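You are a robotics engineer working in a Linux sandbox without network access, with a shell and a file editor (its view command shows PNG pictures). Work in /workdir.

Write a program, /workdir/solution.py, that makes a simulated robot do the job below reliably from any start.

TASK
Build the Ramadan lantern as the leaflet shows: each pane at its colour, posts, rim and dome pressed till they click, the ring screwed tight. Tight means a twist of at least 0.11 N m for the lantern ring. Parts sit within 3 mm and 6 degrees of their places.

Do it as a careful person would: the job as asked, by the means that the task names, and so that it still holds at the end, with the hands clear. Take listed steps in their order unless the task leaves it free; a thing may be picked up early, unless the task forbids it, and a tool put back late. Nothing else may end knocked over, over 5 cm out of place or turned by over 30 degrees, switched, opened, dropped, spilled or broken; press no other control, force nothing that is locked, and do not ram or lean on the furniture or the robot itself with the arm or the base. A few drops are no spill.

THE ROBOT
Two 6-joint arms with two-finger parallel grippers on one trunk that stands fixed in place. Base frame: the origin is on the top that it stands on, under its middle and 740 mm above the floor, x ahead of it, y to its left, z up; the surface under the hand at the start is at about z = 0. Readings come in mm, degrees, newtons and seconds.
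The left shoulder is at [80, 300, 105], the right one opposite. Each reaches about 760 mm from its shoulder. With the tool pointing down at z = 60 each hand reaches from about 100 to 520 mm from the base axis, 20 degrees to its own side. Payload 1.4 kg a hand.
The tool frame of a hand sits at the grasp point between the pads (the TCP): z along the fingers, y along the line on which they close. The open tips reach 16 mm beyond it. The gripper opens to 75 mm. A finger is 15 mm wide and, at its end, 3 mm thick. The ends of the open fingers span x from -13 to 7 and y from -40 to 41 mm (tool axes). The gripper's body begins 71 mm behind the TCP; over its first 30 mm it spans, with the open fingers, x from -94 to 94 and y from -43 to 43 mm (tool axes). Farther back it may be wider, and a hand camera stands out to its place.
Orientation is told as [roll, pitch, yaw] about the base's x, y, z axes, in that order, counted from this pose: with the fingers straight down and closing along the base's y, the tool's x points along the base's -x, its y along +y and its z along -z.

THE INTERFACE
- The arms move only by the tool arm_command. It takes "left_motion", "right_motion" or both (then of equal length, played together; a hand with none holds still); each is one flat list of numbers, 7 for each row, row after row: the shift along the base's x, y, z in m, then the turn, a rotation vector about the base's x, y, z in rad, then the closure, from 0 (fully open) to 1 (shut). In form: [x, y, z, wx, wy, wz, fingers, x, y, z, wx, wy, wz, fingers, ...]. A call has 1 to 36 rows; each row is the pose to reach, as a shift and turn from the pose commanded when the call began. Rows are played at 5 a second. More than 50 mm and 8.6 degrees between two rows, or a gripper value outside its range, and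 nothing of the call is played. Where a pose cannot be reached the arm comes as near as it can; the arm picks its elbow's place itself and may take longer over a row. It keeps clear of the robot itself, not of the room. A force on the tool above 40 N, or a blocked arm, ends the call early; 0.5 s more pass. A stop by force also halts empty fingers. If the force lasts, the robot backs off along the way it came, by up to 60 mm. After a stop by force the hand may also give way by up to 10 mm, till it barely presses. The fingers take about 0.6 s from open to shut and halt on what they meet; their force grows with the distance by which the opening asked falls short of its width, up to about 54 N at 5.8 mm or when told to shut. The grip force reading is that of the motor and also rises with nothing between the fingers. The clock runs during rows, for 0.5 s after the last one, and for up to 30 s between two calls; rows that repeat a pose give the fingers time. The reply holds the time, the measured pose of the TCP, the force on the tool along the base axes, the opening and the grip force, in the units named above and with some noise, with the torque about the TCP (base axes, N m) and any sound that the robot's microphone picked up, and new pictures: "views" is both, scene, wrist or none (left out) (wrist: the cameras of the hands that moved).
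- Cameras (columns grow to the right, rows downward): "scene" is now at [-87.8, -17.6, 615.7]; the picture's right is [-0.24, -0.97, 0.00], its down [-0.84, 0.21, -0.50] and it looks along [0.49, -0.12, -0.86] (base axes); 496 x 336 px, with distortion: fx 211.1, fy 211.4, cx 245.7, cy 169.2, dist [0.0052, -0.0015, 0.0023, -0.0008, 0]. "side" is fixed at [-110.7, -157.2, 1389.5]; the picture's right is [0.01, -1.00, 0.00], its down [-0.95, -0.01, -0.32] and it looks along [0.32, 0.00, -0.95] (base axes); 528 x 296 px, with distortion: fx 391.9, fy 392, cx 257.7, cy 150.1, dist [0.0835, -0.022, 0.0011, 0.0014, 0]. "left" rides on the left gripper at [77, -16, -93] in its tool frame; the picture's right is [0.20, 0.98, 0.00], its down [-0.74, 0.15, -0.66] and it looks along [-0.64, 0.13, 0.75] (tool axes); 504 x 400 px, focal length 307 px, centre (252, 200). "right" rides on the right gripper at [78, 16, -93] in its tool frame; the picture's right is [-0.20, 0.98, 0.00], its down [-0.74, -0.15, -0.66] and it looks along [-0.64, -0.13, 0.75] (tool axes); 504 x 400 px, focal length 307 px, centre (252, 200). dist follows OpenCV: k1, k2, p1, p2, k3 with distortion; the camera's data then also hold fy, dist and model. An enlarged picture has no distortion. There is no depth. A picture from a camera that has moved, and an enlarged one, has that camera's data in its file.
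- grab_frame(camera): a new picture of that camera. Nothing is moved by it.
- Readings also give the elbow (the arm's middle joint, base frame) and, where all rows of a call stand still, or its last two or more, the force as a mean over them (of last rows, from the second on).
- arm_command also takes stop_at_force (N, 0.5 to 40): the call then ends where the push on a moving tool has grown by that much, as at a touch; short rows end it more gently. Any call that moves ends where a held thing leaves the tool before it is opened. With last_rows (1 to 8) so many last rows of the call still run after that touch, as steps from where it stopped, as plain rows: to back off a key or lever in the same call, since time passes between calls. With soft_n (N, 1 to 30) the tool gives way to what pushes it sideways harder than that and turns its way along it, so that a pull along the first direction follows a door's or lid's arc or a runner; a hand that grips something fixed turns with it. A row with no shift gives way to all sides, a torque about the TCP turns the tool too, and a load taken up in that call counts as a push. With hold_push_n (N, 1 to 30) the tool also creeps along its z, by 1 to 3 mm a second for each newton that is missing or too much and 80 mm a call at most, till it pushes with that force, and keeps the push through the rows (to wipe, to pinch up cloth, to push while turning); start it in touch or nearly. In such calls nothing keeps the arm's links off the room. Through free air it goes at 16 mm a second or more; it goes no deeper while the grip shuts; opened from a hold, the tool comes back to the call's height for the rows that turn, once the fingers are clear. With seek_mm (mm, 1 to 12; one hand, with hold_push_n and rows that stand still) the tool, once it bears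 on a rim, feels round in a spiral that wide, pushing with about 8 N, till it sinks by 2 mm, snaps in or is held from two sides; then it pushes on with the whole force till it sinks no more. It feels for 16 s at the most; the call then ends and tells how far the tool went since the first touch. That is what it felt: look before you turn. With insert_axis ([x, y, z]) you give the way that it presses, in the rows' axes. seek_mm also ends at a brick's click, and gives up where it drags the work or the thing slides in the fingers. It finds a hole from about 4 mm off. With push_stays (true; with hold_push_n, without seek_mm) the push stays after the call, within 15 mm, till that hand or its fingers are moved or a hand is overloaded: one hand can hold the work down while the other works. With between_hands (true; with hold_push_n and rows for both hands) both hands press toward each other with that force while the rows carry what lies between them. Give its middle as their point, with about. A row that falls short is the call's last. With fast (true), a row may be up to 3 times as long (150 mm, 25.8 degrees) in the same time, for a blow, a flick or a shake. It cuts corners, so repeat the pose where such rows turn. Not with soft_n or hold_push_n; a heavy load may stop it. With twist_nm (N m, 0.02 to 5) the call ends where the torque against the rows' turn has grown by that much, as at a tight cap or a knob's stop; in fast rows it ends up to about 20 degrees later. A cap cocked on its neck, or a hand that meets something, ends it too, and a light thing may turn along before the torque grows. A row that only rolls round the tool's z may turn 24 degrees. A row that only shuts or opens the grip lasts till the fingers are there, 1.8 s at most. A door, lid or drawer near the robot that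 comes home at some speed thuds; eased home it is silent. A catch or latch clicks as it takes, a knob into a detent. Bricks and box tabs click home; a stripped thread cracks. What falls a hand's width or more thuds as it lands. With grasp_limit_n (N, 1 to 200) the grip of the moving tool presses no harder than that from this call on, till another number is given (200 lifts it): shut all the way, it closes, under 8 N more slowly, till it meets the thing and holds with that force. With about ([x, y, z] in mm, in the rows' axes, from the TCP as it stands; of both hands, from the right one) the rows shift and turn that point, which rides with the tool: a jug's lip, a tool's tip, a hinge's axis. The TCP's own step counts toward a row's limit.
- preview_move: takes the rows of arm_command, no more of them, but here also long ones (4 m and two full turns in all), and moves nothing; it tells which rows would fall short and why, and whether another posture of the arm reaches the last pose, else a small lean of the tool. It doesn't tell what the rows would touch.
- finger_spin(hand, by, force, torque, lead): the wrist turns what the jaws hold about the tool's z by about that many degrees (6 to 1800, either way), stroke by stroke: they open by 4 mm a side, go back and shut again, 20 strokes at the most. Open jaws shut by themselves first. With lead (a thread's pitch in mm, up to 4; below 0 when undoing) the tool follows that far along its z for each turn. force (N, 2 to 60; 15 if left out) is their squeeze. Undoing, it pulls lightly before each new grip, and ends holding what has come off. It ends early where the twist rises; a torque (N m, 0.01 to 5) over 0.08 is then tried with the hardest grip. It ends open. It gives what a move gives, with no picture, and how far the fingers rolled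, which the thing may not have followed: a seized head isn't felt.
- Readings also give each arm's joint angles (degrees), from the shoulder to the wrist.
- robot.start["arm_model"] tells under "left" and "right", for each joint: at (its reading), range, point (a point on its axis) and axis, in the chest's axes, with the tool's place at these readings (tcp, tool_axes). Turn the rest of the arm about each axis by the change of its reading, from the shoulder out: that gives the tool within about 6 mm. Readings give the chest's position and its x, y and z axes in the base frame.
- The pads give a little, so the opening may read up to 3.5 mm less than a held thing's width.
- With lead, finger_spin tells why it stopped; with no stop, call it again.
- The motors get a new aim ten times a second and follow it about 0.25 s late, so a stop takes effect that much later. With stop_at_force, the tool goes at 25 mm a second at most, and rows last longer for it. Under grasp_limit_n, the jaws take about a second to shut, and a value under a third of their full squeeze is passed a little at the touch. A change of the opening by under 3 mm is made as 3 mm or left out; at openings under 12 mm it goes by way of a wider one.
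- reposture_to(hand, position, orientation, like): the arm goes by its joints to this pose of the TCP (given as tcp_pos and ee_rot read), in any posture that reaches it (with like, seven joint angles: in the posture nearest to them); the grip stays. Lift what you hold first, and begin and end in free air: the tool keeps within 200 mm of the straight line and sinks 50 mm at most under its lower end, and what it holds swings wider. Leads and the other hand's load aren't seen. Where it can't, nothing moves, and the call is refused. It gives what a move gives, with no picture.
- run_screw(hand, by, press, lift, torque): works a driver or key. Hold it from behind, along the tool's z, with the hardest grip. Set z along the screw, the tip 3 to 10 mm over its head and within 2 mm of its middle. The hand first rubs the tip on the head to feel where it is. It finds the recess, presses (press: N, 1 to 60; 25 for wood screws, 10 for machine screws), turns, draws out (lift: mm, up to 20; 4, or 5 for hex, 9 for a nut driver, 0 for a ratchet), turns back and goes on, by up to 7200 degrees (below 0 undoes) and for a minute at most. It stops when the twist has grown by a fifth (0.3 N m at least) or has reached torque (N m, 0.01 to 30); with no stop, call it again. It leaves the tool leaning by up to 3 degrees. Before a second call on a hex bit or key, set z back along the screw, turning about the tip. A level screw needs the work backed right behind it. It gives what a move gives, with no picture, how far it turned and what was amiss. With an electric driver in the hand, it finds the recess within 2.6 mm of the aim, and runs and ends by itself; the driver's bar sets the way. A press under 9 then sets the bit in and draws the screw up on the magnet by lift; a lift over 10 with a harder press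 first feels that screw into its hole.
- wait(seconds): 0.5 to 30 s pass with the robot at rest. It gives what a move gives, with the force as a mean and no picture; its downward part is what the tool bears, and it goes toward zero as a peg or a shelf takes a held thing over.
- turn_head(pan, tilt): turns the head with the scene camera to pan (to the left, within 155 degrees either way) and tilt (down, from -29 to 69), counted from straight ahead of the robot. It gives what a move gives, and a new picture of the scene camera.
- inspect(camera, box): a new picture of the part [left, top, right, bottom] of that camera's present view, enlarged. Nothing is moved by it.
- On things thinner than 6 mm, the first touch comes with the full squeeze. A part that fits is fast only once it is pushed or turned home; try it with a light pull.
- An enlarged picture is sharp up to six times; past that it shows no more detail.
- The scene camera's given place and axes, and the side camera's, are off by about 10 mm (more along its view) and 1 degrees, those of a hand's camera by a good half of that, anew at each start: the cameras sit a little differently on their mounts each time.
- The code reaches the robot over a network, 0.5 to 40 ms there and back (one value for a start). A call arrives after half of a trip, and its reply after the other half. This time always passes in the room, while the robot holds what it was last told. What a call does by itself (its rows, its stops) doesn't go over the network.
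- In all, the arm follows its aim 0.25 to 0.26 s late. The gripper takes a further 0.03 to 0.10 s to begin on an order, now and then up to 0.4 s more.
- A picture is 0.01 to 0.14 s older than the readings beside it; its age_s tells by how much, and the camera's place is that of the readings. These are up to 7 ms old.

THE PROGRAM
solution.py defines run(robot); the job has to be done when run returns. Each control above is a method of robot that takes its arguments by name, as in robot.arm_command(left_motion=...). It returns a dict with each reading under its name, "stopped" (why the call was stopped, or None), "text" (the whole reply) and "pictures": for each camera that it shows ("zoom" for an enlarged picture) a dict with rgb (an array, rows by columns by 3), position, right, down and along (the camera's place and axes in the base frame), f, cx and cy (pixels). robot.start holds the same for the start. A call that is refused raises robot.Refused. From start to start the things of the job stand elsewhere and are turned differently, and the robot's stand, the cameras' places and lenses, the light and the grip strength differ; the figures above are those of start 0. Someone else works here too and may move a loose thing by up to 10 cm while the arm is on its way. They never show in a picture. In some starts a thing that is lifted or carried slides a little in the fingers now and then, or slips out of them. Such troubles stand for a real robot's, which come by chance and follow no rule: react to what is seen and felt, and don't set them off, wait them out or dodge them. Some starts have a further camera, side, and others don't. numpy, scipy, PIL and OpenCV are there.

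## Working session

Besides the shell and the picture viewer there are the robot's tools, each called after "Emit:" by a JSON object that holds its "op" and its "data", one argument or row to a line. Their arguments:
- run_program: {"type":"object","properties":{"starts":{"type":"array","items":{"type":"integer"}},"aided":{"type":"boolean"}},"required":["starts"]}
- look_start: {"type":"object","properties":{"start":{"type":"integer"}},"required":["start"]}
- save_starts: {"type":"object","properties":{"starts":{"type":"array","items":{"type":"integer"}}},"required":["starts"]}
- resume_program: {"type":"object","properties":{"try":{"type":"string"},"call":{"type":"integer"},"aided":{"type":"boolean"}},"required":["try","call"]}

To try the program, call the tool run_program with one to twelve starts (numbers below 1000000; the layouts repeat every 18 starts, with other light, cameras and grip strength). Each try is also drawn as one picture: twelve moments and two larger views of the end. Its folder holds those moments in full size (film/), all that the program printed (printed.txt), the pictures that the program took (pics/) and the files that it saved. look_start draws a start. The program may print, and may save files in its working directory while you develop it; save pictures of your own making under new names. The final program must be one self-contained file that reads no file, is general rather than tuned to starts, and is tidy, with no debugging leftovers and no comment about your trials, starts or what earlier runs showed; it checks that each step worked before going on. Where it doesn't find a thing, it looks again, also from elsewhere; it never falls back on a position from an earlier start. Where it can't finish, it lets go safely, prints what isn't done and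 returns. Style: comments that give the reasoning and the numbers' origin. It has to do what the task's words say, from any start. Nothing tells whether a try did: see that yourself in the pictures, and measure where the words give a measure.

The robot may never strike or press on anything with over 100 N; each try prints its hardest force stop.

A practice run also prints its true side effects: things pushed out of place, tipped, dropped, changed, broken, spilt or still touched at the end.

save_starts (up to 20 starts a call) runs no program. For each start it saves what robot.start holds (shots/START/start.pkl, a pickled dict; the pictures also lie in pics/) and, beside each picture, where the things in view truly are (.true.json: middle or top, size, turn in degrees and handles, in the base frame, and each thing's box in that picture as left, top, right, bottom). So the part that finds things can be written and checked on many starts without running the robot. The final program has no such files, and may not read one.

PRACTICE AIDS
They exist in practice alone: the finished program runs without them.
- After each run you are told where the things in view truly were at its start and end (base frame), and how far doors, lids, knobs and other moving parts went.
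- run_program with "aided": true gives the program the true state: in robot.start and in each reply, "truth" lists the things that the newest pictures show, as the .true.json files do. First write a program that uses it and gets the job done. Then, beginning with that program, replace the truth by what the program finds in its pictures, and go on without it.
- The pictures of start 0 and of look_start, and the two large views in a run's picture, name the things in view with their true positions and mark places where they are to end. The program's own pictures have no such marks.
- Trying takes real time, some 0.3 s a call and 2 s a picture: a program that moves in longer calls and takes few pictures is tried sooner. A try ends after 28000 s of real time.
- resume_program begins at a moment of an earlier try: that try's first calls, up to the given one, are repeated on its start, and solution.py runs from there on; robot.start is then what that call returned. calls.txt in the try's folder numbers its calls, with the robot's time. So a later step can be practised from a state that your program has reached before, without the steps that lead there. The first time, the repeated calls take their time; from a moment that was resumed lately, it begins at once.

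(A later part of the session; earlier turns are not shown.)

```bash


def hover(arm, place, point=(0, 0, 0)):
    """Bring this point of the held part to where it is at this pose on the base, going by fresh pictures."""
    arm.line(tool_for(arm, place))
    for _ in range(3):
        measure(arm, arm.held)
        miss = norm(apply(arm.held.T, point) - apply(arm.cell.base.T @ place, point))
        arm.settle(tool_for(arm, place), apply(arm.grip, point), tries=2)
        note('hover', miss, offset(arm, place))
        if miss < 3.0:
            break


# Where to try next (mm) when a part bears on the edge of its opening.
NUDGES = [(0, 0), (0, 0)] + [tuple(p[:2]) for p in circle(2.5, 0, 3)]


def pecks(arm, entry, point=(0, 0, 0), depth=4.5):
    """Lower the held part into an opening, which it meets at the pose entry; where it bears, rub it round lightly.

    Yields each time that the part has sunk in, and goes on trying for as long as it is asked to."""
    def sunk():
        return (apply(arm.cell.base.T @ entry, point) - apply(arm.held.T, point))[2]

    for nudge in NUDGES:
        there = shifted(*nudge) @ entry
        hover(arm, shifted(z=3) @ there, point)
        arm.line(tool_for(arm, shifted(z=-depth) @ there), step=2, touching=True)
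        note('peck', nudge, sunk(), offset(arm, entry), DBG['last'][arm.hand + '_contact_force'])
        for radius in (1.6, 3.2):
            if sunk() < 0.45 * depth:
                round_trip = np.vstack([circle(radius, -depth, 8), (radius, 0, -depth), (0, 0, -depth)])
                arm.line(*[tool_for(arm, shifted(*p) @ there) for p in round_trip], step=2, touching=True)
                note('rub', radius, sunk(), offset(arm, entry), DBG['last'][arm.hand + '_contact_force'])
        if sunk() > 0.45 * depth:
            yield
        arm.line(shifted(z=max(4 + sunk(), 2)) @ arm.T, step=3, touching=True)
    raise Trouble('the %s finds no way into its place' % arm.held.name)


def downward(arm, force, point=(0, 0, 0)):
    """The joint torques that push this point of the held part straight down with so many newtons."""
    return arm.torques(np.r_[-force * Z, 0, 0, 0], apply(arm.grip, point))


def press(arm, seat, forces, point=(0, 0, 0)):
    """Press the held part straight down at this point of it, harder and harder, until it clicks."""
    part, arm.cell.heard = arm.held, ''
    try:
        for force in forces:
            there = shifted(z=-max(offset(arm, seat)[2], 0) - 1) @ arm.T
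            arm.line(there, step=1, push=downward(arm, force, point), touching=True)
            note('press', force, arm.cell.heard, offset(arm, seat), DBG['last'][arm.hand + '_contact_force'], arm.width)
            if 'snap' in arm.cell.heard:
                break
    finally:
        part.clicked = 'snap' in arm.cell.heard
    arm.relax()
    return part.clicked


def lower(arm, seat, beyond):
    """Let a loosely fitting part down to its seat; the command goes so far beyond it. Tells whether it got there."""
    arm.line(tool_for(arm, shifted(z=-beyond) @ seat), step=2, touching=True)
    note('lowered', offset(arm, seat), DBG['last'][arm.hand + '_contact_force'])
    return offset(arm, seat)[2] < 3.5


def check_seat(arm, part, seat, search=0.0):
    """See whether a part that is not held sits at this seat. If it is only near it, note where it is."""
    cell = arm.cell
    part.holder, part.T = None, cell.base.T @ seat
    found = measure(arm, part, search)
    off = sixes(inv(cell.base.T @ seat) @ found.T)
    note('LEFT', part.name, off, found.share, found.count)
    if found.good(0.3) and norm(off[:3]) < 4.5 and norm(off[3:5]) < 6 and part.clicked is not False:
        cell.set_in(part, cell.base, seat)
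    elif found.good(0.5):
        part.T = found.T
    return found.good(0.5) or part.holder is cell.base


def leave(arm, seat, gap):
    """Let go of the part and see that it sits in its place."""
    part = let_go(arm, gap)
    check_seat(arm, part, seat)
    if part.holder is None:
        raise Trouble('the %s is not seen in its place' % part.name)


E
python3 - <<'E'
def sub(f,a,b):
    s=open(f).read(); assert s.count(a)==1,(f,a,s.count(a)); open(f,'w').write(s.replace(a,b))
sub('dev/geo.py',"import functools\n","import contextlib\nimport functools\nimport itertools\n")
sub('dev/arm.py',"    def load(self):",'''    def hold(self, thing, grip):
        self.held, self.grip, self.held_width = thing, grip, self.width

    def load(self):''')
sub('dev/cell.py',"    def parts_in(self, holder):",'''    def nearest_arm(self, thing):
        return min(self.arms.values(), key=lambda arm: norm(thing.T[:3, 3] - arm.shoulder))

    def parts_in(self, holder):''')
sub('dev/find.py',"        arm.cell.put(thing, found.T)\n","        arm.cell.put(thing, found.T)\n        thing.slack = 0.0\n")
sub('dev/find.py',"    cell.put(thing, best[1])\n","    cell.put(thing, best[1])\n    thing.slack = 3.0\n")
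sub('dev/find.py',"return turn_to(arm, apply(thing.T, thing.middle), (near, near + 90), own) and see(arm, thing, search=20)","return not turn_to(arm, apply(thing.T, thing.middle), (near, near + 90), own) or see(arm, thing, search=20)")
sub('dev/room.py',"np.minimum(gaps.reshape(count, -1).min(1), enough if alone else arms_apart(arm, postures))","np.minimum(gaps.reshape(count, -1).min(1), enough if alone else arms_apart(arm, postures))")
E
cat > dev/steps.py <<'E'
# ---------------------------------------------------------------- making room, and putting things right

def recover(cell, thing):
    """After a failed step, get the hands clear and find out where the thing is."""
    for arm in cell.arms.values():
        if arm.push.any():
            arm.relax()
        part = arm.held
        if part and (arm.width < 0.4 * arm.held_width or part not in cell.parts or part.clicked):
            let_go(arm, 20)
        elif clearance(arm, arm.joints)[0] < 8 or part and part.T[2, 3] < 15:
            with contextlib.suppress(Trouble):
                arm.line(shifted(z=25) @ arm.T if part else approach(arm.T, 30))
    if thing in (cell.left.held, cell.right.held):
        return
    if thing.T is not None and thing.holder is not cell.base:
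        arm = cell.nearest_arm(thing)
        if thing in cell.parts and norm((thing.T - cell.base.T @ thing.place)[:2, 3]) < 25 and thing.T[2, 3] > 10:
            check_base(cell)
            seats, thing.T = thing.place @ thing.alike, thing.T
            seat = seats[np.argmin([norm(turn_between(T, thing.T)) for T in cell.base.T @ seats])]
            thing.T = cell.base.T @ seat
            if turn_to(arm, apply(thing.T, thing.middle), (170, 260), [thing]) and check_seat(arm, thing, seat, 6):
                return
        elif thing.holder:
            if not look_over(arm, thing.holder):
                locate(cell, thing.holder)
            if look_over(arm, thing):
                return
        elif abs(apply(thing.T, thing.points)[:, 2].min()) < 8 and look_over(arm, thing):
            return
    if thing.holder is not cell.base:
        locate(cell, thing)


def has_gone(cell, thing):
    """Whether the head has a good sight of the thing's place, and the thing is not there."""
    found = glance(cell, 'scene', thing, shift=(6, 6, 3))
    return found.shown > 30 and found.share < 0.3 or found.good(0.6) and norm((found.T - thing.T)[:3, 3]) > 10


def check_base(cell):
    if has_gone(cell, cell.base):
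        locate(cell, cell.base)


def check_table(cell):
    """Someone else works here too: find anew whatever is no longer at its place on the table."""
    for thing in [cell.base] + cell.parts:
        if thing.holder is None and thing not in (cell.left.held, cell.right.held) \
                and (thing.T is None or apply(thing.T, thing.points)[:, 2].min() < 8 and has_gone(cell, thing)):
            locate(cell, thing)


def persist(cell, thing, step, tries=5):
    """Do a step with a thing; after each failure, take stock and begin it again."""
    for attempt in range(tries):
        try:
            note('=====', step.__name__, thing.name, attempt, DBG['time'])
            if attempt:
                recover(cell, thing)
            return step(cell, thing)
        except Trouble as trouble:
            print('%s: %s' % (thing.name, trouble))
            note('TROUBLE', thing.name, trouble, where(trouble))
    raise Trouble('no success with the %s in %d tries' % (thing.name, tries))


def in_the_way(cell, site, spots, radius):
    """Whether things of this radius at these spots would stop the base on its way to the site, or crowd it there."""
    gaps = cdist(np.atleast_2d(spots)[:, :2], np.linspace(cell.base.T[:2, 3], site[:2], 12))
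    # 160 mm leave the gripper's body room beside the finished lantern.
    return (gaps.min(1) < np.minimum(cell.base.radius + radius + 10, gaps[:, 0] - 1)) | (gaps[:, -1] < 160)


def free_spots(cell, part, arm, count):
    """Spots on the table, some way apart, that have room for the part and suit this arm."""
    spots = block(np.arange(160, 420, 15), np.arange(-560, 440, 15), (0,))
    room = table_gaps(cell, spots, [part], part.radius + 70) - part.radius
    cost = np.abs(np.linalg.norm(spots - arm.shoulder, axis=1) - 250) + 0.3 * cdist(spots, part.T[None, :3, 3])[:, 0] - 2 * room
    cost[(room < 15) | in_the_way(cell, cell.site[:3, 3], spots, part.radius + 10)] = np.inf
    chosen = []
    while len(chosen) < count and np.isfinite(cost.min()):
        chosen.append(spots[np.argmin(cost)])
        cost[np.linalg.norm(spots - chosen[-1], axis=1) < 50] = np.inf
    return np.reshape(chosen, (-1, 3))


def put_down(arm, T):
    """Set the held part on the table in this pose."""
    arm.travel(shifted(z=25) @ T @ inv(arm.grip))
    arm.line(shifted(z=5) @ T @ inv(arm.grip))
    arm.line(shifted(z=-4) @ T @ inv(arm.grip), step=2, touching=True)
    let_go(arm).T = T


def shift(cell, part):
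    """Move a part to a free spot, turned so that it is easy to take from there for the lantern."""
    goals = []
    for arm in cell.arms.values():
        poses = (shifted(*free_spots(cell, part, arm, 3).T)[:, None] @ rz(np.arange(0, 360, 30)) @ part.rests[0]).reshape(-1, 4, 4)
        score = ease_at(arm, poses[:, None] @ part.hold.poses, part.hold.opening, [part]).max(1)
        goals += list(poses[score > score.max(initial=-np.inf) - 4])
    if not goals:
        raise Trouble('there is no free spot for the %s' % part.name)
    goals = np.array(goals)
    arm = grab(cell, part, [part.hold] + part.spare, goals, 25)
    if not arm:
        return make_room(cell, part)
    put_down(arm, goals[easiest(arm, goals, 25)])
    if not see(arm, part):
        raise Trouble('the %s is not where it was set down' % part.name)


def slide(cell, thing, hold, goal, force):
    """Pinch a thing that is too big to lift, and drag it over the table to the goal.

    It takes about so many newtons, which the arm is asked for beforehand; later it is asked for what it took."""
    own = [thing] + cell.parts_in(thing)
    scores = np.array([np.minimum(ease_at(arm, thing.T @ hold.poses, hold.opening, [thing]),
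                                  ease_at(arm, goal @ hold.poses, hold.opening, own)) - hold.costs for arm in cell.arms.values()])
    if np.isinf(scores.max()):
        raise Trouble('no hand can drag the %s' % thing.name)
    i, k = np.unravel_index(np.argmax(scores), scores.shape)
    arm, moment = list(cell.arms.values())[i], 0.0
    note('slide', thing.name, arm.hand, scores.max(), thing.T, goal)
    if not look_over(arm, thing):
        raise Trouble('the %s is not where it was' % thing.name)
    take(arm, thing, hold, hold.poses[k])
    try:
        for _ in range(10):
            way, spin = (goal[:3, 3] - thing.T[:3, 3]) * (1, 1, 0), wrap(heading(goal[:, 0]) - heading(thing.T[:, 0]))
            left, centre = max(norm(way), 2 * abs(spin)), arm.grip[:3, 3]
            note('drag', thing.T, left, force, moment, arm.width, DBG['last'][arm.hand + '_contact_force'])
            if left < 8:
                break
            share = min(1.0, 30 / left)
            there = shifted(*thing.T[:2, 3] + share * way[:2]) @ rz(heading(thing.T[:, 0]) + share * spin)
            arm.line(there @ inv(arm.grip), push=arm.torques(np.r_[force * way / left, 0, 0, moment], centre), touching=True)
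            wrench = arm.wrench(centre)
            force, moment = np.clip(wrench[:3] @ unit(way), 1, 2.5 * hold.drag), np.clip(wrench[5], -0.7, 0.7)
        arm.relax()
    finally:
        let_go(arm)
        cell.put(thing, level(thing.T))
    if not see(arm, thing, search=25):
        raise Trouble('the %s is not where it was dragged' % thing.name)


def pull_rack(cell, rack, part):
    """Pull a rack away from a part that it hems in. It stays within 40 mm of its place, where 50 are allowed."""
    start, best, goal = rack.T, -np.inf, None
    edge = np.vstack([np.linspace((x, -118, 0), (x, 118, 0), 12) for x in rack.points[[0, -1], 0]])
    away = heading(start[:, 0] * np.sign(-apply(inv(start), part.T[:3, 3])[0]))
    for distance, bend in itertools.product((28, 38), (0, -30, 30)):
        T = shifted(*apply(rz(away + bend), distance * X)) @ rack.home
        if table_gaps(cell, apply(T, edge), [rack] + cell.parts_in(rack), 5.0).min() > 3:
            cell.put(rack, T)
            score = max(ease_at(arm, (part.T @ part.alike)[:, None] @ hold.poses, hold.opening, [part]).max()
                        for arm in cell.arms.values() for hold in [part.hold] + part.spare) - 0.1 * distance
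            note('pull', distance, bend, score)
            best, goal = max((best, goal), (score, T), key=lambda pair: pair[0])
    cell.put(rack, start)
    if goal is None:
        raise Trouble('no hand can take the %s' % part.name)
    # The handle is a pane or post near the rack's middle, taken low, so that the rack neither turns nor tips.
    handle = min(cell.parts_in(rack), key=lambda p: abs(p.seat[1, 3]))
    poses = handle.seat @ rz([0, 180])[:, None] @ held_at((-0.4 * handle.radius, 0, 42), [35, 42, 50])
    hold = Hold(poses, 0.0, handle.hold.opening, np.ptp(handle.points[:, 1]))
    hold.drag = 3.0
    slide(cell, rack, hold, goal, 1.5)


def make_room(cell, part):
    """No grasp fits round a part, so move its nearest neighbour."""
    def gap(thing):
        return box_gap(apply(inv(thing.T), part.T[None, :3, 3]).T, thing.points)[0]

    neighbour = min((t for t in cell.racks + cell.parts if t is not part and t.holder is None and t.T is not None), key=gap)
    if gap(neighbour) > 110 or neighbour.busy:
        raise Trouble('no hand can take the %s' % part.name)
    part.busy = True
    try:
        if neighbour in cell.racks:
            persist(cell, neighbour, lambda cell, rack: pull_rack(cell, rack, part), 2)
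        else:
            persist(cell, neighbour, shift, 2)
    finally:
        part.busy = False


# ---------------------------------------------------------------- the steps of the leaflet

def choose_site(cell):
    """Where the base is to stand: near enough to the left arm for all six slots, and to the right for the top parts.

    From 320 and 380 mm on, the arms have to lean more and more. The panes' racks are on the left, so a
    corner of the base is to point at that shoulder: then each slot takes a pane with a moderate roll of the wrist."""
    base, sites = cell.base, block(np.arange(190, 271, 10), np.arange(-30, 71, 10), (0,))
    sites = np.vstack([sites, base.T[:3, 3] * (1, 1, 0)])
    left, right, drag = cdist([cell.left.shoulder, cell.right.shoulder, sites[-1]], sites)
    loose = [part for part in cell.parts if part.holder is None]
    cost = np.maximum(left - 320, 0) / 10 + np.maximum(right - 380, 0) / 10 + 0.01 * drag \
        + np.maximum(150 - table_gaps(cell, sites, [base] + loose, 150.0), 0) / 10 + np.maximum(190 - sites[:, 0], 0) \
        + [3 * sum(in_the_way(cell, site, part.T[:3, 3], part.radius)[0] for part in loose) for site in sites]
    site, yaw = sites[np.argmin(cost)], heading(base.T[:, 0])
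    return shifted(*site) @ rz(yaw + wrap(heading(site - cell.left.shoulder) - yaw, 60))


def set_base(cell, base):
    def off_site():
        off = sixes(inv(cell.site) @ base.T)
        return norm(off[:2]) > 14 or abs(off[5]) > 8

    check_table(cell)
    cell.site = choose_site(cell)
    note('site', cell.site, base.T)
    for part in cell.parts:
        if part.holder is None and in_the_way(cell, cell.site[:3, 3], part.T[:3, 3], part.radius)[0]:
            persist(cell, part, shift)
    if off_site():
        # One finger goes into the candle's well, the other outside a flat of the base.
        poses = base.alike[:, None] @ held_at((0, (WELL_SIDE + BASE_SIDE) / 2, BASE_TOP - 8), [0, 8], (0, 0, TIP))
        hold = Hold(poses, 0.0, 66, 52.5)
        hold.drag = 6.0
        slide(cell, base, hold, cell.site, 5.0)
        if off_site():
            raise Trouble('the base has not come to its site')
        calibrate(cell, 3)


def fetch(cell, part, hover, turns=None):
    """Take a part for the lantern, if need be after setting it down afresh. Returns the arm and the seats that would do."""
    seats = part.place @ (part.alike if turns is None else turns)
    for _ in range(3):
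        arm = grab(cell, part, [part.hold], cell.base.T @ seats, hover)
        if arm:
            return arm, seats[easiest(arm, cell.base.T @ seats, hover)]
        shift(cell, part)
    raise Trouble('no hand can take the %s for the lantern' % part.name)


def set_candle(cell, candle):
    arm, seat = fetch(cell, candle, 35)
    bring(arm, shifted(z=35) @ seat)
    any(lower(arm, seat, 4) for _ in pecks(arm, shifted(z=10) @ seat))
    leave(arm, seat, 19)


def set_pane(cell, pane):
    """A pane goes in corner first, slides to the slot's end and then stands up, which needs no exact heading."""
    def slanted(along, height, slant=6.0):
        return seat @ shifted(21 + along, 0, height) @ ry(slant) @ shifted(-21)

    arm, seat = fetch(cell, pane, 30)
    top = BASE_TOP - WELL_FLOOR
    bring(arm, shifted(z=32) @ seat)
    for _ in pecks(arm, slanted(-3, top - 0.5), (21, 0, 0)):
        way = slanted(4, top - 4.5), slanted(4, top - 4.5, 0), slanted(0, top - 8, 0)
        arm.line(*[tool_for(arm, T) for T in way], step=2, touching=True)
        if lower(arm, seat, 3):
            break
    leave(arm, seat, 11)


def set_post(cell, post):
    arm, seat = fetch(cell, post, 15)
    bring(arm, shifted(*14 * unit(seat[:2, 3]), 15) @ seat)
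    any(press(arm, seat, (12, 24)) for _ in pecks(arm, shifted(z=PIN_TOP - BASE_TOP) @ seat))
    leave(arm, seat, 9)


def set_rim(cell, rim):
    arm, seat = fetch(cell, rim, 18)
    bring(arm, shifted(z=18) @ seat)
    fingertips = apply(inv(arm.grip), (3, 0, 12))
    any(press(arm, seat, (10, 17, 24, 31), fingertips) for _ in pecks(arm, shifted(z=POST_PIN) @ seat))
    leave(arm, seat, 12)


def set_dome(cell, dome):
    arm, seat = fetch(cell, dome, 20)
    bring(arm, shifted(z=20) @ seat)
    any(press(arm, seat, (12, 20, 27, 34)) for _ in pecks(arm, shifted(z=COLLAR_TOP - RIM_PLATE) @ seat))
    leave(arm, seat, 17)


def set_crown(cell, crown):
    arm, seat = fetch(cell, crown, 30)
    bring(arm, shifted(z=30) @ seat)
    any(lower(arm, seat, 2) for _ in pecks(arm, shifted(z=STUD_TOP - KNOB_TOP) @ seat))
    leave(arm, seat, 16)


def turning_range(arm, ring, grasp, opening):
    """The middle and the width (degrees) of the widest range through which the arm can turn this grasp on the stud."""
    yaws = np.arange(0, 360, 5)
    poses = arm.cell.base.T @ shifted(z=5) @ ring.place @ rz(yaws) @ grasp
    ok = ease(arm, poses, opening, [ring]) + 0.03 * np.abs(ik(arm.hand, poses)[:, 5]) > 9
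    runs = [np.cumprod(np.roll(ok, -k)).sum() for k in range(len(yaws))]
    return yaws[np.argmax(runs)] + 2.5 * (max(runs) - 1), 5.0 * (max(runs) - 1)


def set_ring(cell, ring):
    """Hold the ring by its nut, bear on the stud with it and turn till the thread has caught."""
    arm, _ = fetch(cell, ring, 15, rz(np.arange(0, 360, 10)))
    middle, width = turning_range(arm, ring, inv(arm.grip), arm.width)
    note('range', middle, width)
    start, sweep = ring.place @ rz(middle + min(40, width / 2)), min(80, width)
    entry = shifted(z=RING_ENTRY) @ start
    bring(arm, shifted(z=20) @ start)
    for _ in range(6):
        hover(arm, shifted(z=2.5) @ entry)
        arm.line(tool_for(arm, shifted(z=-3) @ entry), step=1.5, touching=True)
        arm.line(tool_for(arm, shifted(z=-3) @ entry), step=0.5, push=downward(arm, 3), touching=True)
        measure(arm, ring)
        off = offset(arm, start)
        note('on stud', off, DBG['last'][arm.hand + '_contact_force'])
        if norm(off[:2]) < 1.8:
            for turned in np.linspace(0, sweep, 5)[1:]:
                way = [tool_for(arm, shifted(z=off[2] - 1) @ start @ rz(-a)) for a in (turned - sweep / 8, turned)]
                arm.line(*way, step=6, push=downward(arm, 3), touching=True)
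            note('turned', offset(arm, start))
        arm.relax()
        # The arm is so soft here that a pull of 1.5 N lifts a ring that has not caught by over 5 mm.
        before = offset(arm, start)[2]
        arm.line(shifted(z=2) @ arm.T, step=1, push=downward(arm, -1.5), touching=True)
        rise = offset(arm, start)[2] - before
        measure(arm, ring)
        off = offset(arm, start)
        note('pulled', rise, off, DBG['last'][arm.hand + '_contact_force'])
        arm.relax()
        if rise < 2.5 and norm(off[:2]) < 2.5 and off[2] < RING_ENTRY - 0.5:
            return leave(arm, shifted(z=RING_ENTRY - 3) @ start @ rz(off[5]), 15)
        arm.line(shifted(z=max(RING_ENTRY + 5 - off[2], 1)) @ arm.T, step=3)
    raise Trouble("the ring's thread does not catch")


def tighten(cell, ring):
    """Screw the ring down in quarter turns, taking its loop by the faces and by the edges in turn."""
    def tool(yaw):
        return cell.base.T @ shifted(z=height) @ ring.place @ rz(yaw) @ grasp

    def sweep(first, last, **options):
        arm.line(*[tool(yaw) for yaw in np.linspace(first, last, int(abs(first - last) / 8) + 2)[1:]], rest=0, **options)

    def hand_yaw():
        return end + wrap(heading((inv(cell.base.T @ ring.place) @ arm.T @ inv(grasp))[:, 0]) - end)

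    def twist():
        return arm.torque[2] + np.cross(arm.T[:3, 3] - ring.T[:3, 3], arm.force)[2] / 1000

    def creep():
        """Go on in small steps. The reading is up to 0.1 N m too high, and rises by 0.016 N m a degree once the
        ring is seated; so 5 degrees past a steady 0.15 N m, the twist is between 0.13 and 0.25 N m."""
        first, firm = hand_yaw(), 0
        for yaw in np.arange(first - 1.5, max(first - 25, end - 4), -1.5):
            arm.line(tool(yaw), step=3, touching=True)
            firm = firm + 1 if twist() >= 0.15 else 0
            note('creep', yaw, hand_yaw(), twist(), arm.width)
            if arm.width < arm.held_width - 0.5:        # the loop is working its way out of the pads
                return firm > 0
            if firm == 2:
                arm.line(tool(yaw - 5), step=3, touching=True)
                note('final', hand_yaw(), twist(), arm.width)
                return True
        return False

    grasp = held_at((0, 0, RING_LOOP), 60, (0, 0, 10))
    arm = max(cell.arms.values(), key=lambda arm: turning_range(arm, ring, grasp, 60)[1])
    end = turning_range(arm, ring, grasp, 60)[0] - 50
    note('range', arm.hand, turning_range(arm, ring, grasp, 60))
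    seat = inv(ring.place) @ ring.seat
    height, yaw = seat[2, 3], heading(seat[:, 0])
    arm.closure = 1 - 60 / FULL_OPENING
    arm.travel(approach(tool(end + 45), 40))
    for stroke in range(48):        # the thread has under 7 turns of 1 mm
        if stroke % 3 == 0:
            found = measure(arm, ring, 0 if stroke else 4)
            if not found.good(0.4):
                raise Trouble('the ring is not seen on its stud')
            seat = inv(cell.base.T @ ring.place) @ found.T
            height, yaw = seat[2, 3], heading(seat[:, 0])
        begin = end + 8 + (yaw - end - 8) % 90
        if stroke:
            sweep(hand_yaw(), begin, step=14)
        else:
            arm.line(approach(tool(begin), 40), tool(begin))
        arm.fingers(0)
        note('stroke', stroke, height, yaw, begin - end, arm.width, apply(arm.T, (0, 0, 10)) - apply(tool(begin), (0, 0, 10)))
        ring.holder = None
        arm.hold(ring, inv(arm.T) @ cell.base.T @ shifted(z=height) @ ring.place @ rz(yaw))
        try:
            if not (2 < arm.width < 8 or 33 < arm.width < 39):
                raise Trouble('the fingers missed the ring')
            try:
                sweep(begin, end, step=14 if height > 2.5 else 7, touching=True, twist_nm=0.12,
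                      push=downward(arm, 1.5 if height > 5 else 0))
                resists = twist() >= 0.15
            except Stopped:
                resists = True
            note('   end', hand_yaw() - end, twist(), arm.force, arm.width, resists)
            tight = resists and creep() and height < 3
            if arm.push.any():
                arm.relax(1)
        finally:
            turned = begin - hand_yaw()
            height, yaw, arm.held = height - turned / 360, yaw - turned, None
            cell.set_in(ring, cell.base, shifted(z=height) @ ring.place @ rz(yaw))
            arm.fingers(60)
        if tight:
            return arm.line(approach(arm.T, 40))
    raise Trouble('the ring does not get tight')


# ---------------------------------------------------------------- the job

class Part(Thing):
    """A part of the lantern: its place on the base, the step that sets it there, and how it is taken.

    The spare holds are only for moving it on the table. clicked is None for parts that do not click."""

    def __init__(self, name, model, turns, place, step, hold, spare=(), clicks=False, rests=(np.eye(4),)):
        super().__init__(name, model, turns=turns, rests=rests)
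        self.place, self.step, self.hold, self.spare = place, step, hold, list(spare)
        self.clicked = False if clicks else None


def make_parts():
    """All parts in the leaflet's order. The more upright the hand, the stiffer the arm, hence the cost of a tilt."""
    def hold(poses, tilts, *sizes):
        tilts = np.array(tilts, float)
        return Hold(poses(tilts), 0.4 * np.abs(tilts), *sizes)

    rim_foot = BASE_TOP + POST_HEIGHT
    crown_foot = rim_foot + RIM_PLATE + KNOB_TOP
    candle = hold(lambda t: held_at((0, 0, 44), t), (0, 10, 20, 30, 40, 50), 38, 22)
    pane = hold(lambda t: held_at((0, 0, PANE_HEIGHT - 12), t), (15, 20, 25, 30, 35, 40, 50), 22, 4)
    post = hold(lambda t: on_axis(POST_HEIGHT, t), (10, 15, 20, 25, 30, 35), 9, 4.6, 2.0)      # by its pin
    rim = hold(lambda t: np.array([held_at((0, side * COLLAR_OUT, RIM_PLATE + 1.5), t, (7, 0, TIP)) for side in (1, -1)]),
               (10, 20, 30, 40), 16, 2.5)       # by a wall of its collar
    dome = hold(lambda t: rz([0, 20, 40])[:, None] @ on_axis(63, t), (25, 30, 35, 40, 45), 44, 23.8)       # by its knob
    crown = hold(lambda t: on_axis(2.5, t), (30, 35, 40, 45), 54, 34)
    nut = hold(lambda t: rz(90) @ held_at((0, 0, 6), 90 - t, (2.5, 0, 12.5)), (0, 5, 10, 15, 20), 36, 22.4)
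    return [
        Part('candle', CANDLE, 24, shifted(z=WELL_FLOOR), set_candle, candle),
        *[Part('pane', pane_model('glass'), 2, None, set_pane, pane) for _ in range(6)],
        *[Part('post', POST, 24, rz(60 * k) @ shifted(PIN_OUT, 0, BASE_TOP), set_post, post, clicks=True) for k in range(6)],
        Part('rim', RIM, 6, shifted(z=rim_foot), set_rim, rim, clicks=True),
        Part('dome', dome_model(), 6, shifted(z=rim_foot + RIM_PLATE), set_dome, dome,
             [hold(lambda t: rz([0, 30])[:, None] @ on_axis(65, t), (-10, 0, 12), 44, 23.8)], clicks=True),
        Part('crown', CROWN, 24, shifted(z=crown_foot), set_crown, crown, [hold(lambda t: on_axis(3.5, t), (-10, 0, 15), 50, 34)]),
        Part('ring', ring_model(), 2, shifted(z=crown_foot + CROWN_HEIGHT), set_ring, nut,
             [hold(lambda t: rx(102) @ rz([90, -90])[:, None] @ held_at((0, 0, 0), t, (1, 0, 11)), (-15, 0, 15, 30), 36, 22.4)], rests=[rx(-102)])]


def survey_room(cell, base):
    """Find the walls and the base, and by the base the errors of the arms and cameras."""
    cell.lens['scene'] = cell.call('turn_head', pan=0, tilt=52)['pictures']['scene']
    views = head_views(cell)
    find_room(cell, views, cell.leaflet, 20.0)
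    locate(cell, base, views)
    calibrate(cell, 5)


def survey_table(cell, base):
    """Find all the rest, and which pane belongs in which slot."""
    views = head_views(cell)
    find_room(cell, views, cell.leaflet, 2.0)
    for thing in cell.racks + sorted((p for p in cell.parts if p.holder is None), key=lambda p: -p.radius):
        locate(cell, thing, views)
        thing.home = thing.T
    overlook(cell)
    marks = read_marks(cell)
    for pane, slot in zip(cell.parts_in(cell.racks[0]), match_panes(cell, cell.racks[0], marks)):
        pane.name, pane.model = marks[slot] + ' pane', pane_model(marks[slot])
        pane.place = rz(60 * slot + 30) @ shifted(SLOT_OUT, 0, WELL_FLOOR) @ rz(90)
    base.model, cell.floor = base_model(marks), 0.0


def set_part(cell, part):
    if part.holder is not cell.base:
        check_table(cell)
        part.step(cell, part)


def furnish(cell):
    cell.parts, cell.leaflet = make_parts(), Thing('leaflet', LEAFLET)
    cell.racks = [Thing('pane rack', PANE_RACK), Thing('post rack', POST_RACK)]
    cell.things += cell.parts + cell.racks + [cell.leaflet]
    for rack, step in zip(cell.racks, (set_pane, set_post)):
        for part, y in zip([p for p in cell.parts if p.step is step], RACK_PLACES):
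            part.holder, part.seat = rack, shifted(0, y, RACK_FLOOR)


def in_order(cell):
    """The parts in the leaflet's order. Of panes and posts the far ones come first, so that none hides the next one's place."""
    steps = [part.step for part in cell.parts]
    return sorted(cell.parts, key=lambda p: (steps.index(p.step), -norm(apply(cell.base.T, p.place[:3, 3]) - cell.left.shoulder)))


def build(cell):
    for step in (survey_room, survey_table, set_base):
        persist(cell, cell.base, step)
    for part in in_order(cell):
        persist(cell, part, set_part)
    persist(cell, cell.parts[-1], tighten)


def clear_hands(cell):
    for arm in cell.arms.values():
        with contextlib.suppress(Trouble):
            if arm.held:
                recover(cell, arm.held)
            if arm.held:
                put_down(arm, shifted(*free_spots(cell, arm.held, arm, 1)[0]) @ arm.held.resting(arm.held.T))
        with contextlib.suppress(Trouble):
            arm.park()


E
cat > dev/main.py <<'E'
def run(robot):
    cell = Cell(robot)
    furnish(cell)
    try:
        build(cell)
        print('The lantern is built.')
    except Trouble as trouble:
        missing = [part.name for part in cell.parts if part.holder is not cell.base]
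        print('Giving up: %s. Not done: %s.' % (trouble, ', '.join(missing + ['tightening the ring'])))
    clear_hands(cell)
E
python3 - <<'E'
def sub(f,a,b):
    s=open(f).read(); assert s.count(a)==1,(f,a,s.count(a)); open(f,'w').write(s.replace(a,b))
sub('/workdir/dev/arm.py',"        self.width = float(reply[self.hand + '_width'])\n","""        self.width = float(reply[self.hand + '_width'])
        self.force, self.torque = (np.array(reply.get(self.hand + key, np.zeros(3)), float) for key in ('_contact_force', '_ft_torque'))
""")
sub('/workdir/dev/arm.py',"""                wrench = -np.r_[reply[self.hand + '_contact_force'], reply[self.hand + '_ft_torque']]
                lead = np.degrees(self.torques(wrench) / STIFFNESS) * (not reply['stopped'])""","""                lead = np.degrees(self.torques(-np.r_[self.force, self.torque]) / STIFFNESS) * (not reply['stopped'])""")
sub('/workdir/dev/room.py',"        self.holder = self.seat = None ","        self.busy = False\n        self.holder = self.seat = None ")
E
python3 - <<'E'
import json
d=open('/workdir/runs/037_start12/calls.txt').read().split('\n'); print(d[-6:-1][0][:300])
E
ls runs/037_start12; grep -h TEXT runs/03[67]_start12/log.txt | cut -c1-330 | head -5
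```

```text
945 1697.0 s arm_command
calls.txt
film
film.png
log.txt
pics
printed.txt
prof.txt
solution.py
v001.jpg
v002.jpg
v003.jpg
v004.jpg
v005.jpg
v006.jpg
v007.jpg
v008.jpg
v009.jpg
v010.jpg
v011.jpg
v012.jpg
v013.jpg
v014.jpg
c899   TEXT stopped in row 8 (right hand): the torque grew by the amount asked; the commanded pose is now the measured one ['stopped in row 8 (right hand): the torque grew by the amount asked; the commanded pose is now the measured one'] ['stopped', 'text', 'time', 'stopped in row 8 (right hand)', 'truth', 'pictures'] 
c949   TEXT stopped in row 3 (right hand): the held thing left the tool; the commanded pose is now the measured one ['stopped in row 3 (right hand): the held thing left the tool; the commanded pose is now the measured one'] ['stopped', 'text', 'time', 'stopped in row 3 (right hand)', 'truth', 'pictures'] 
```

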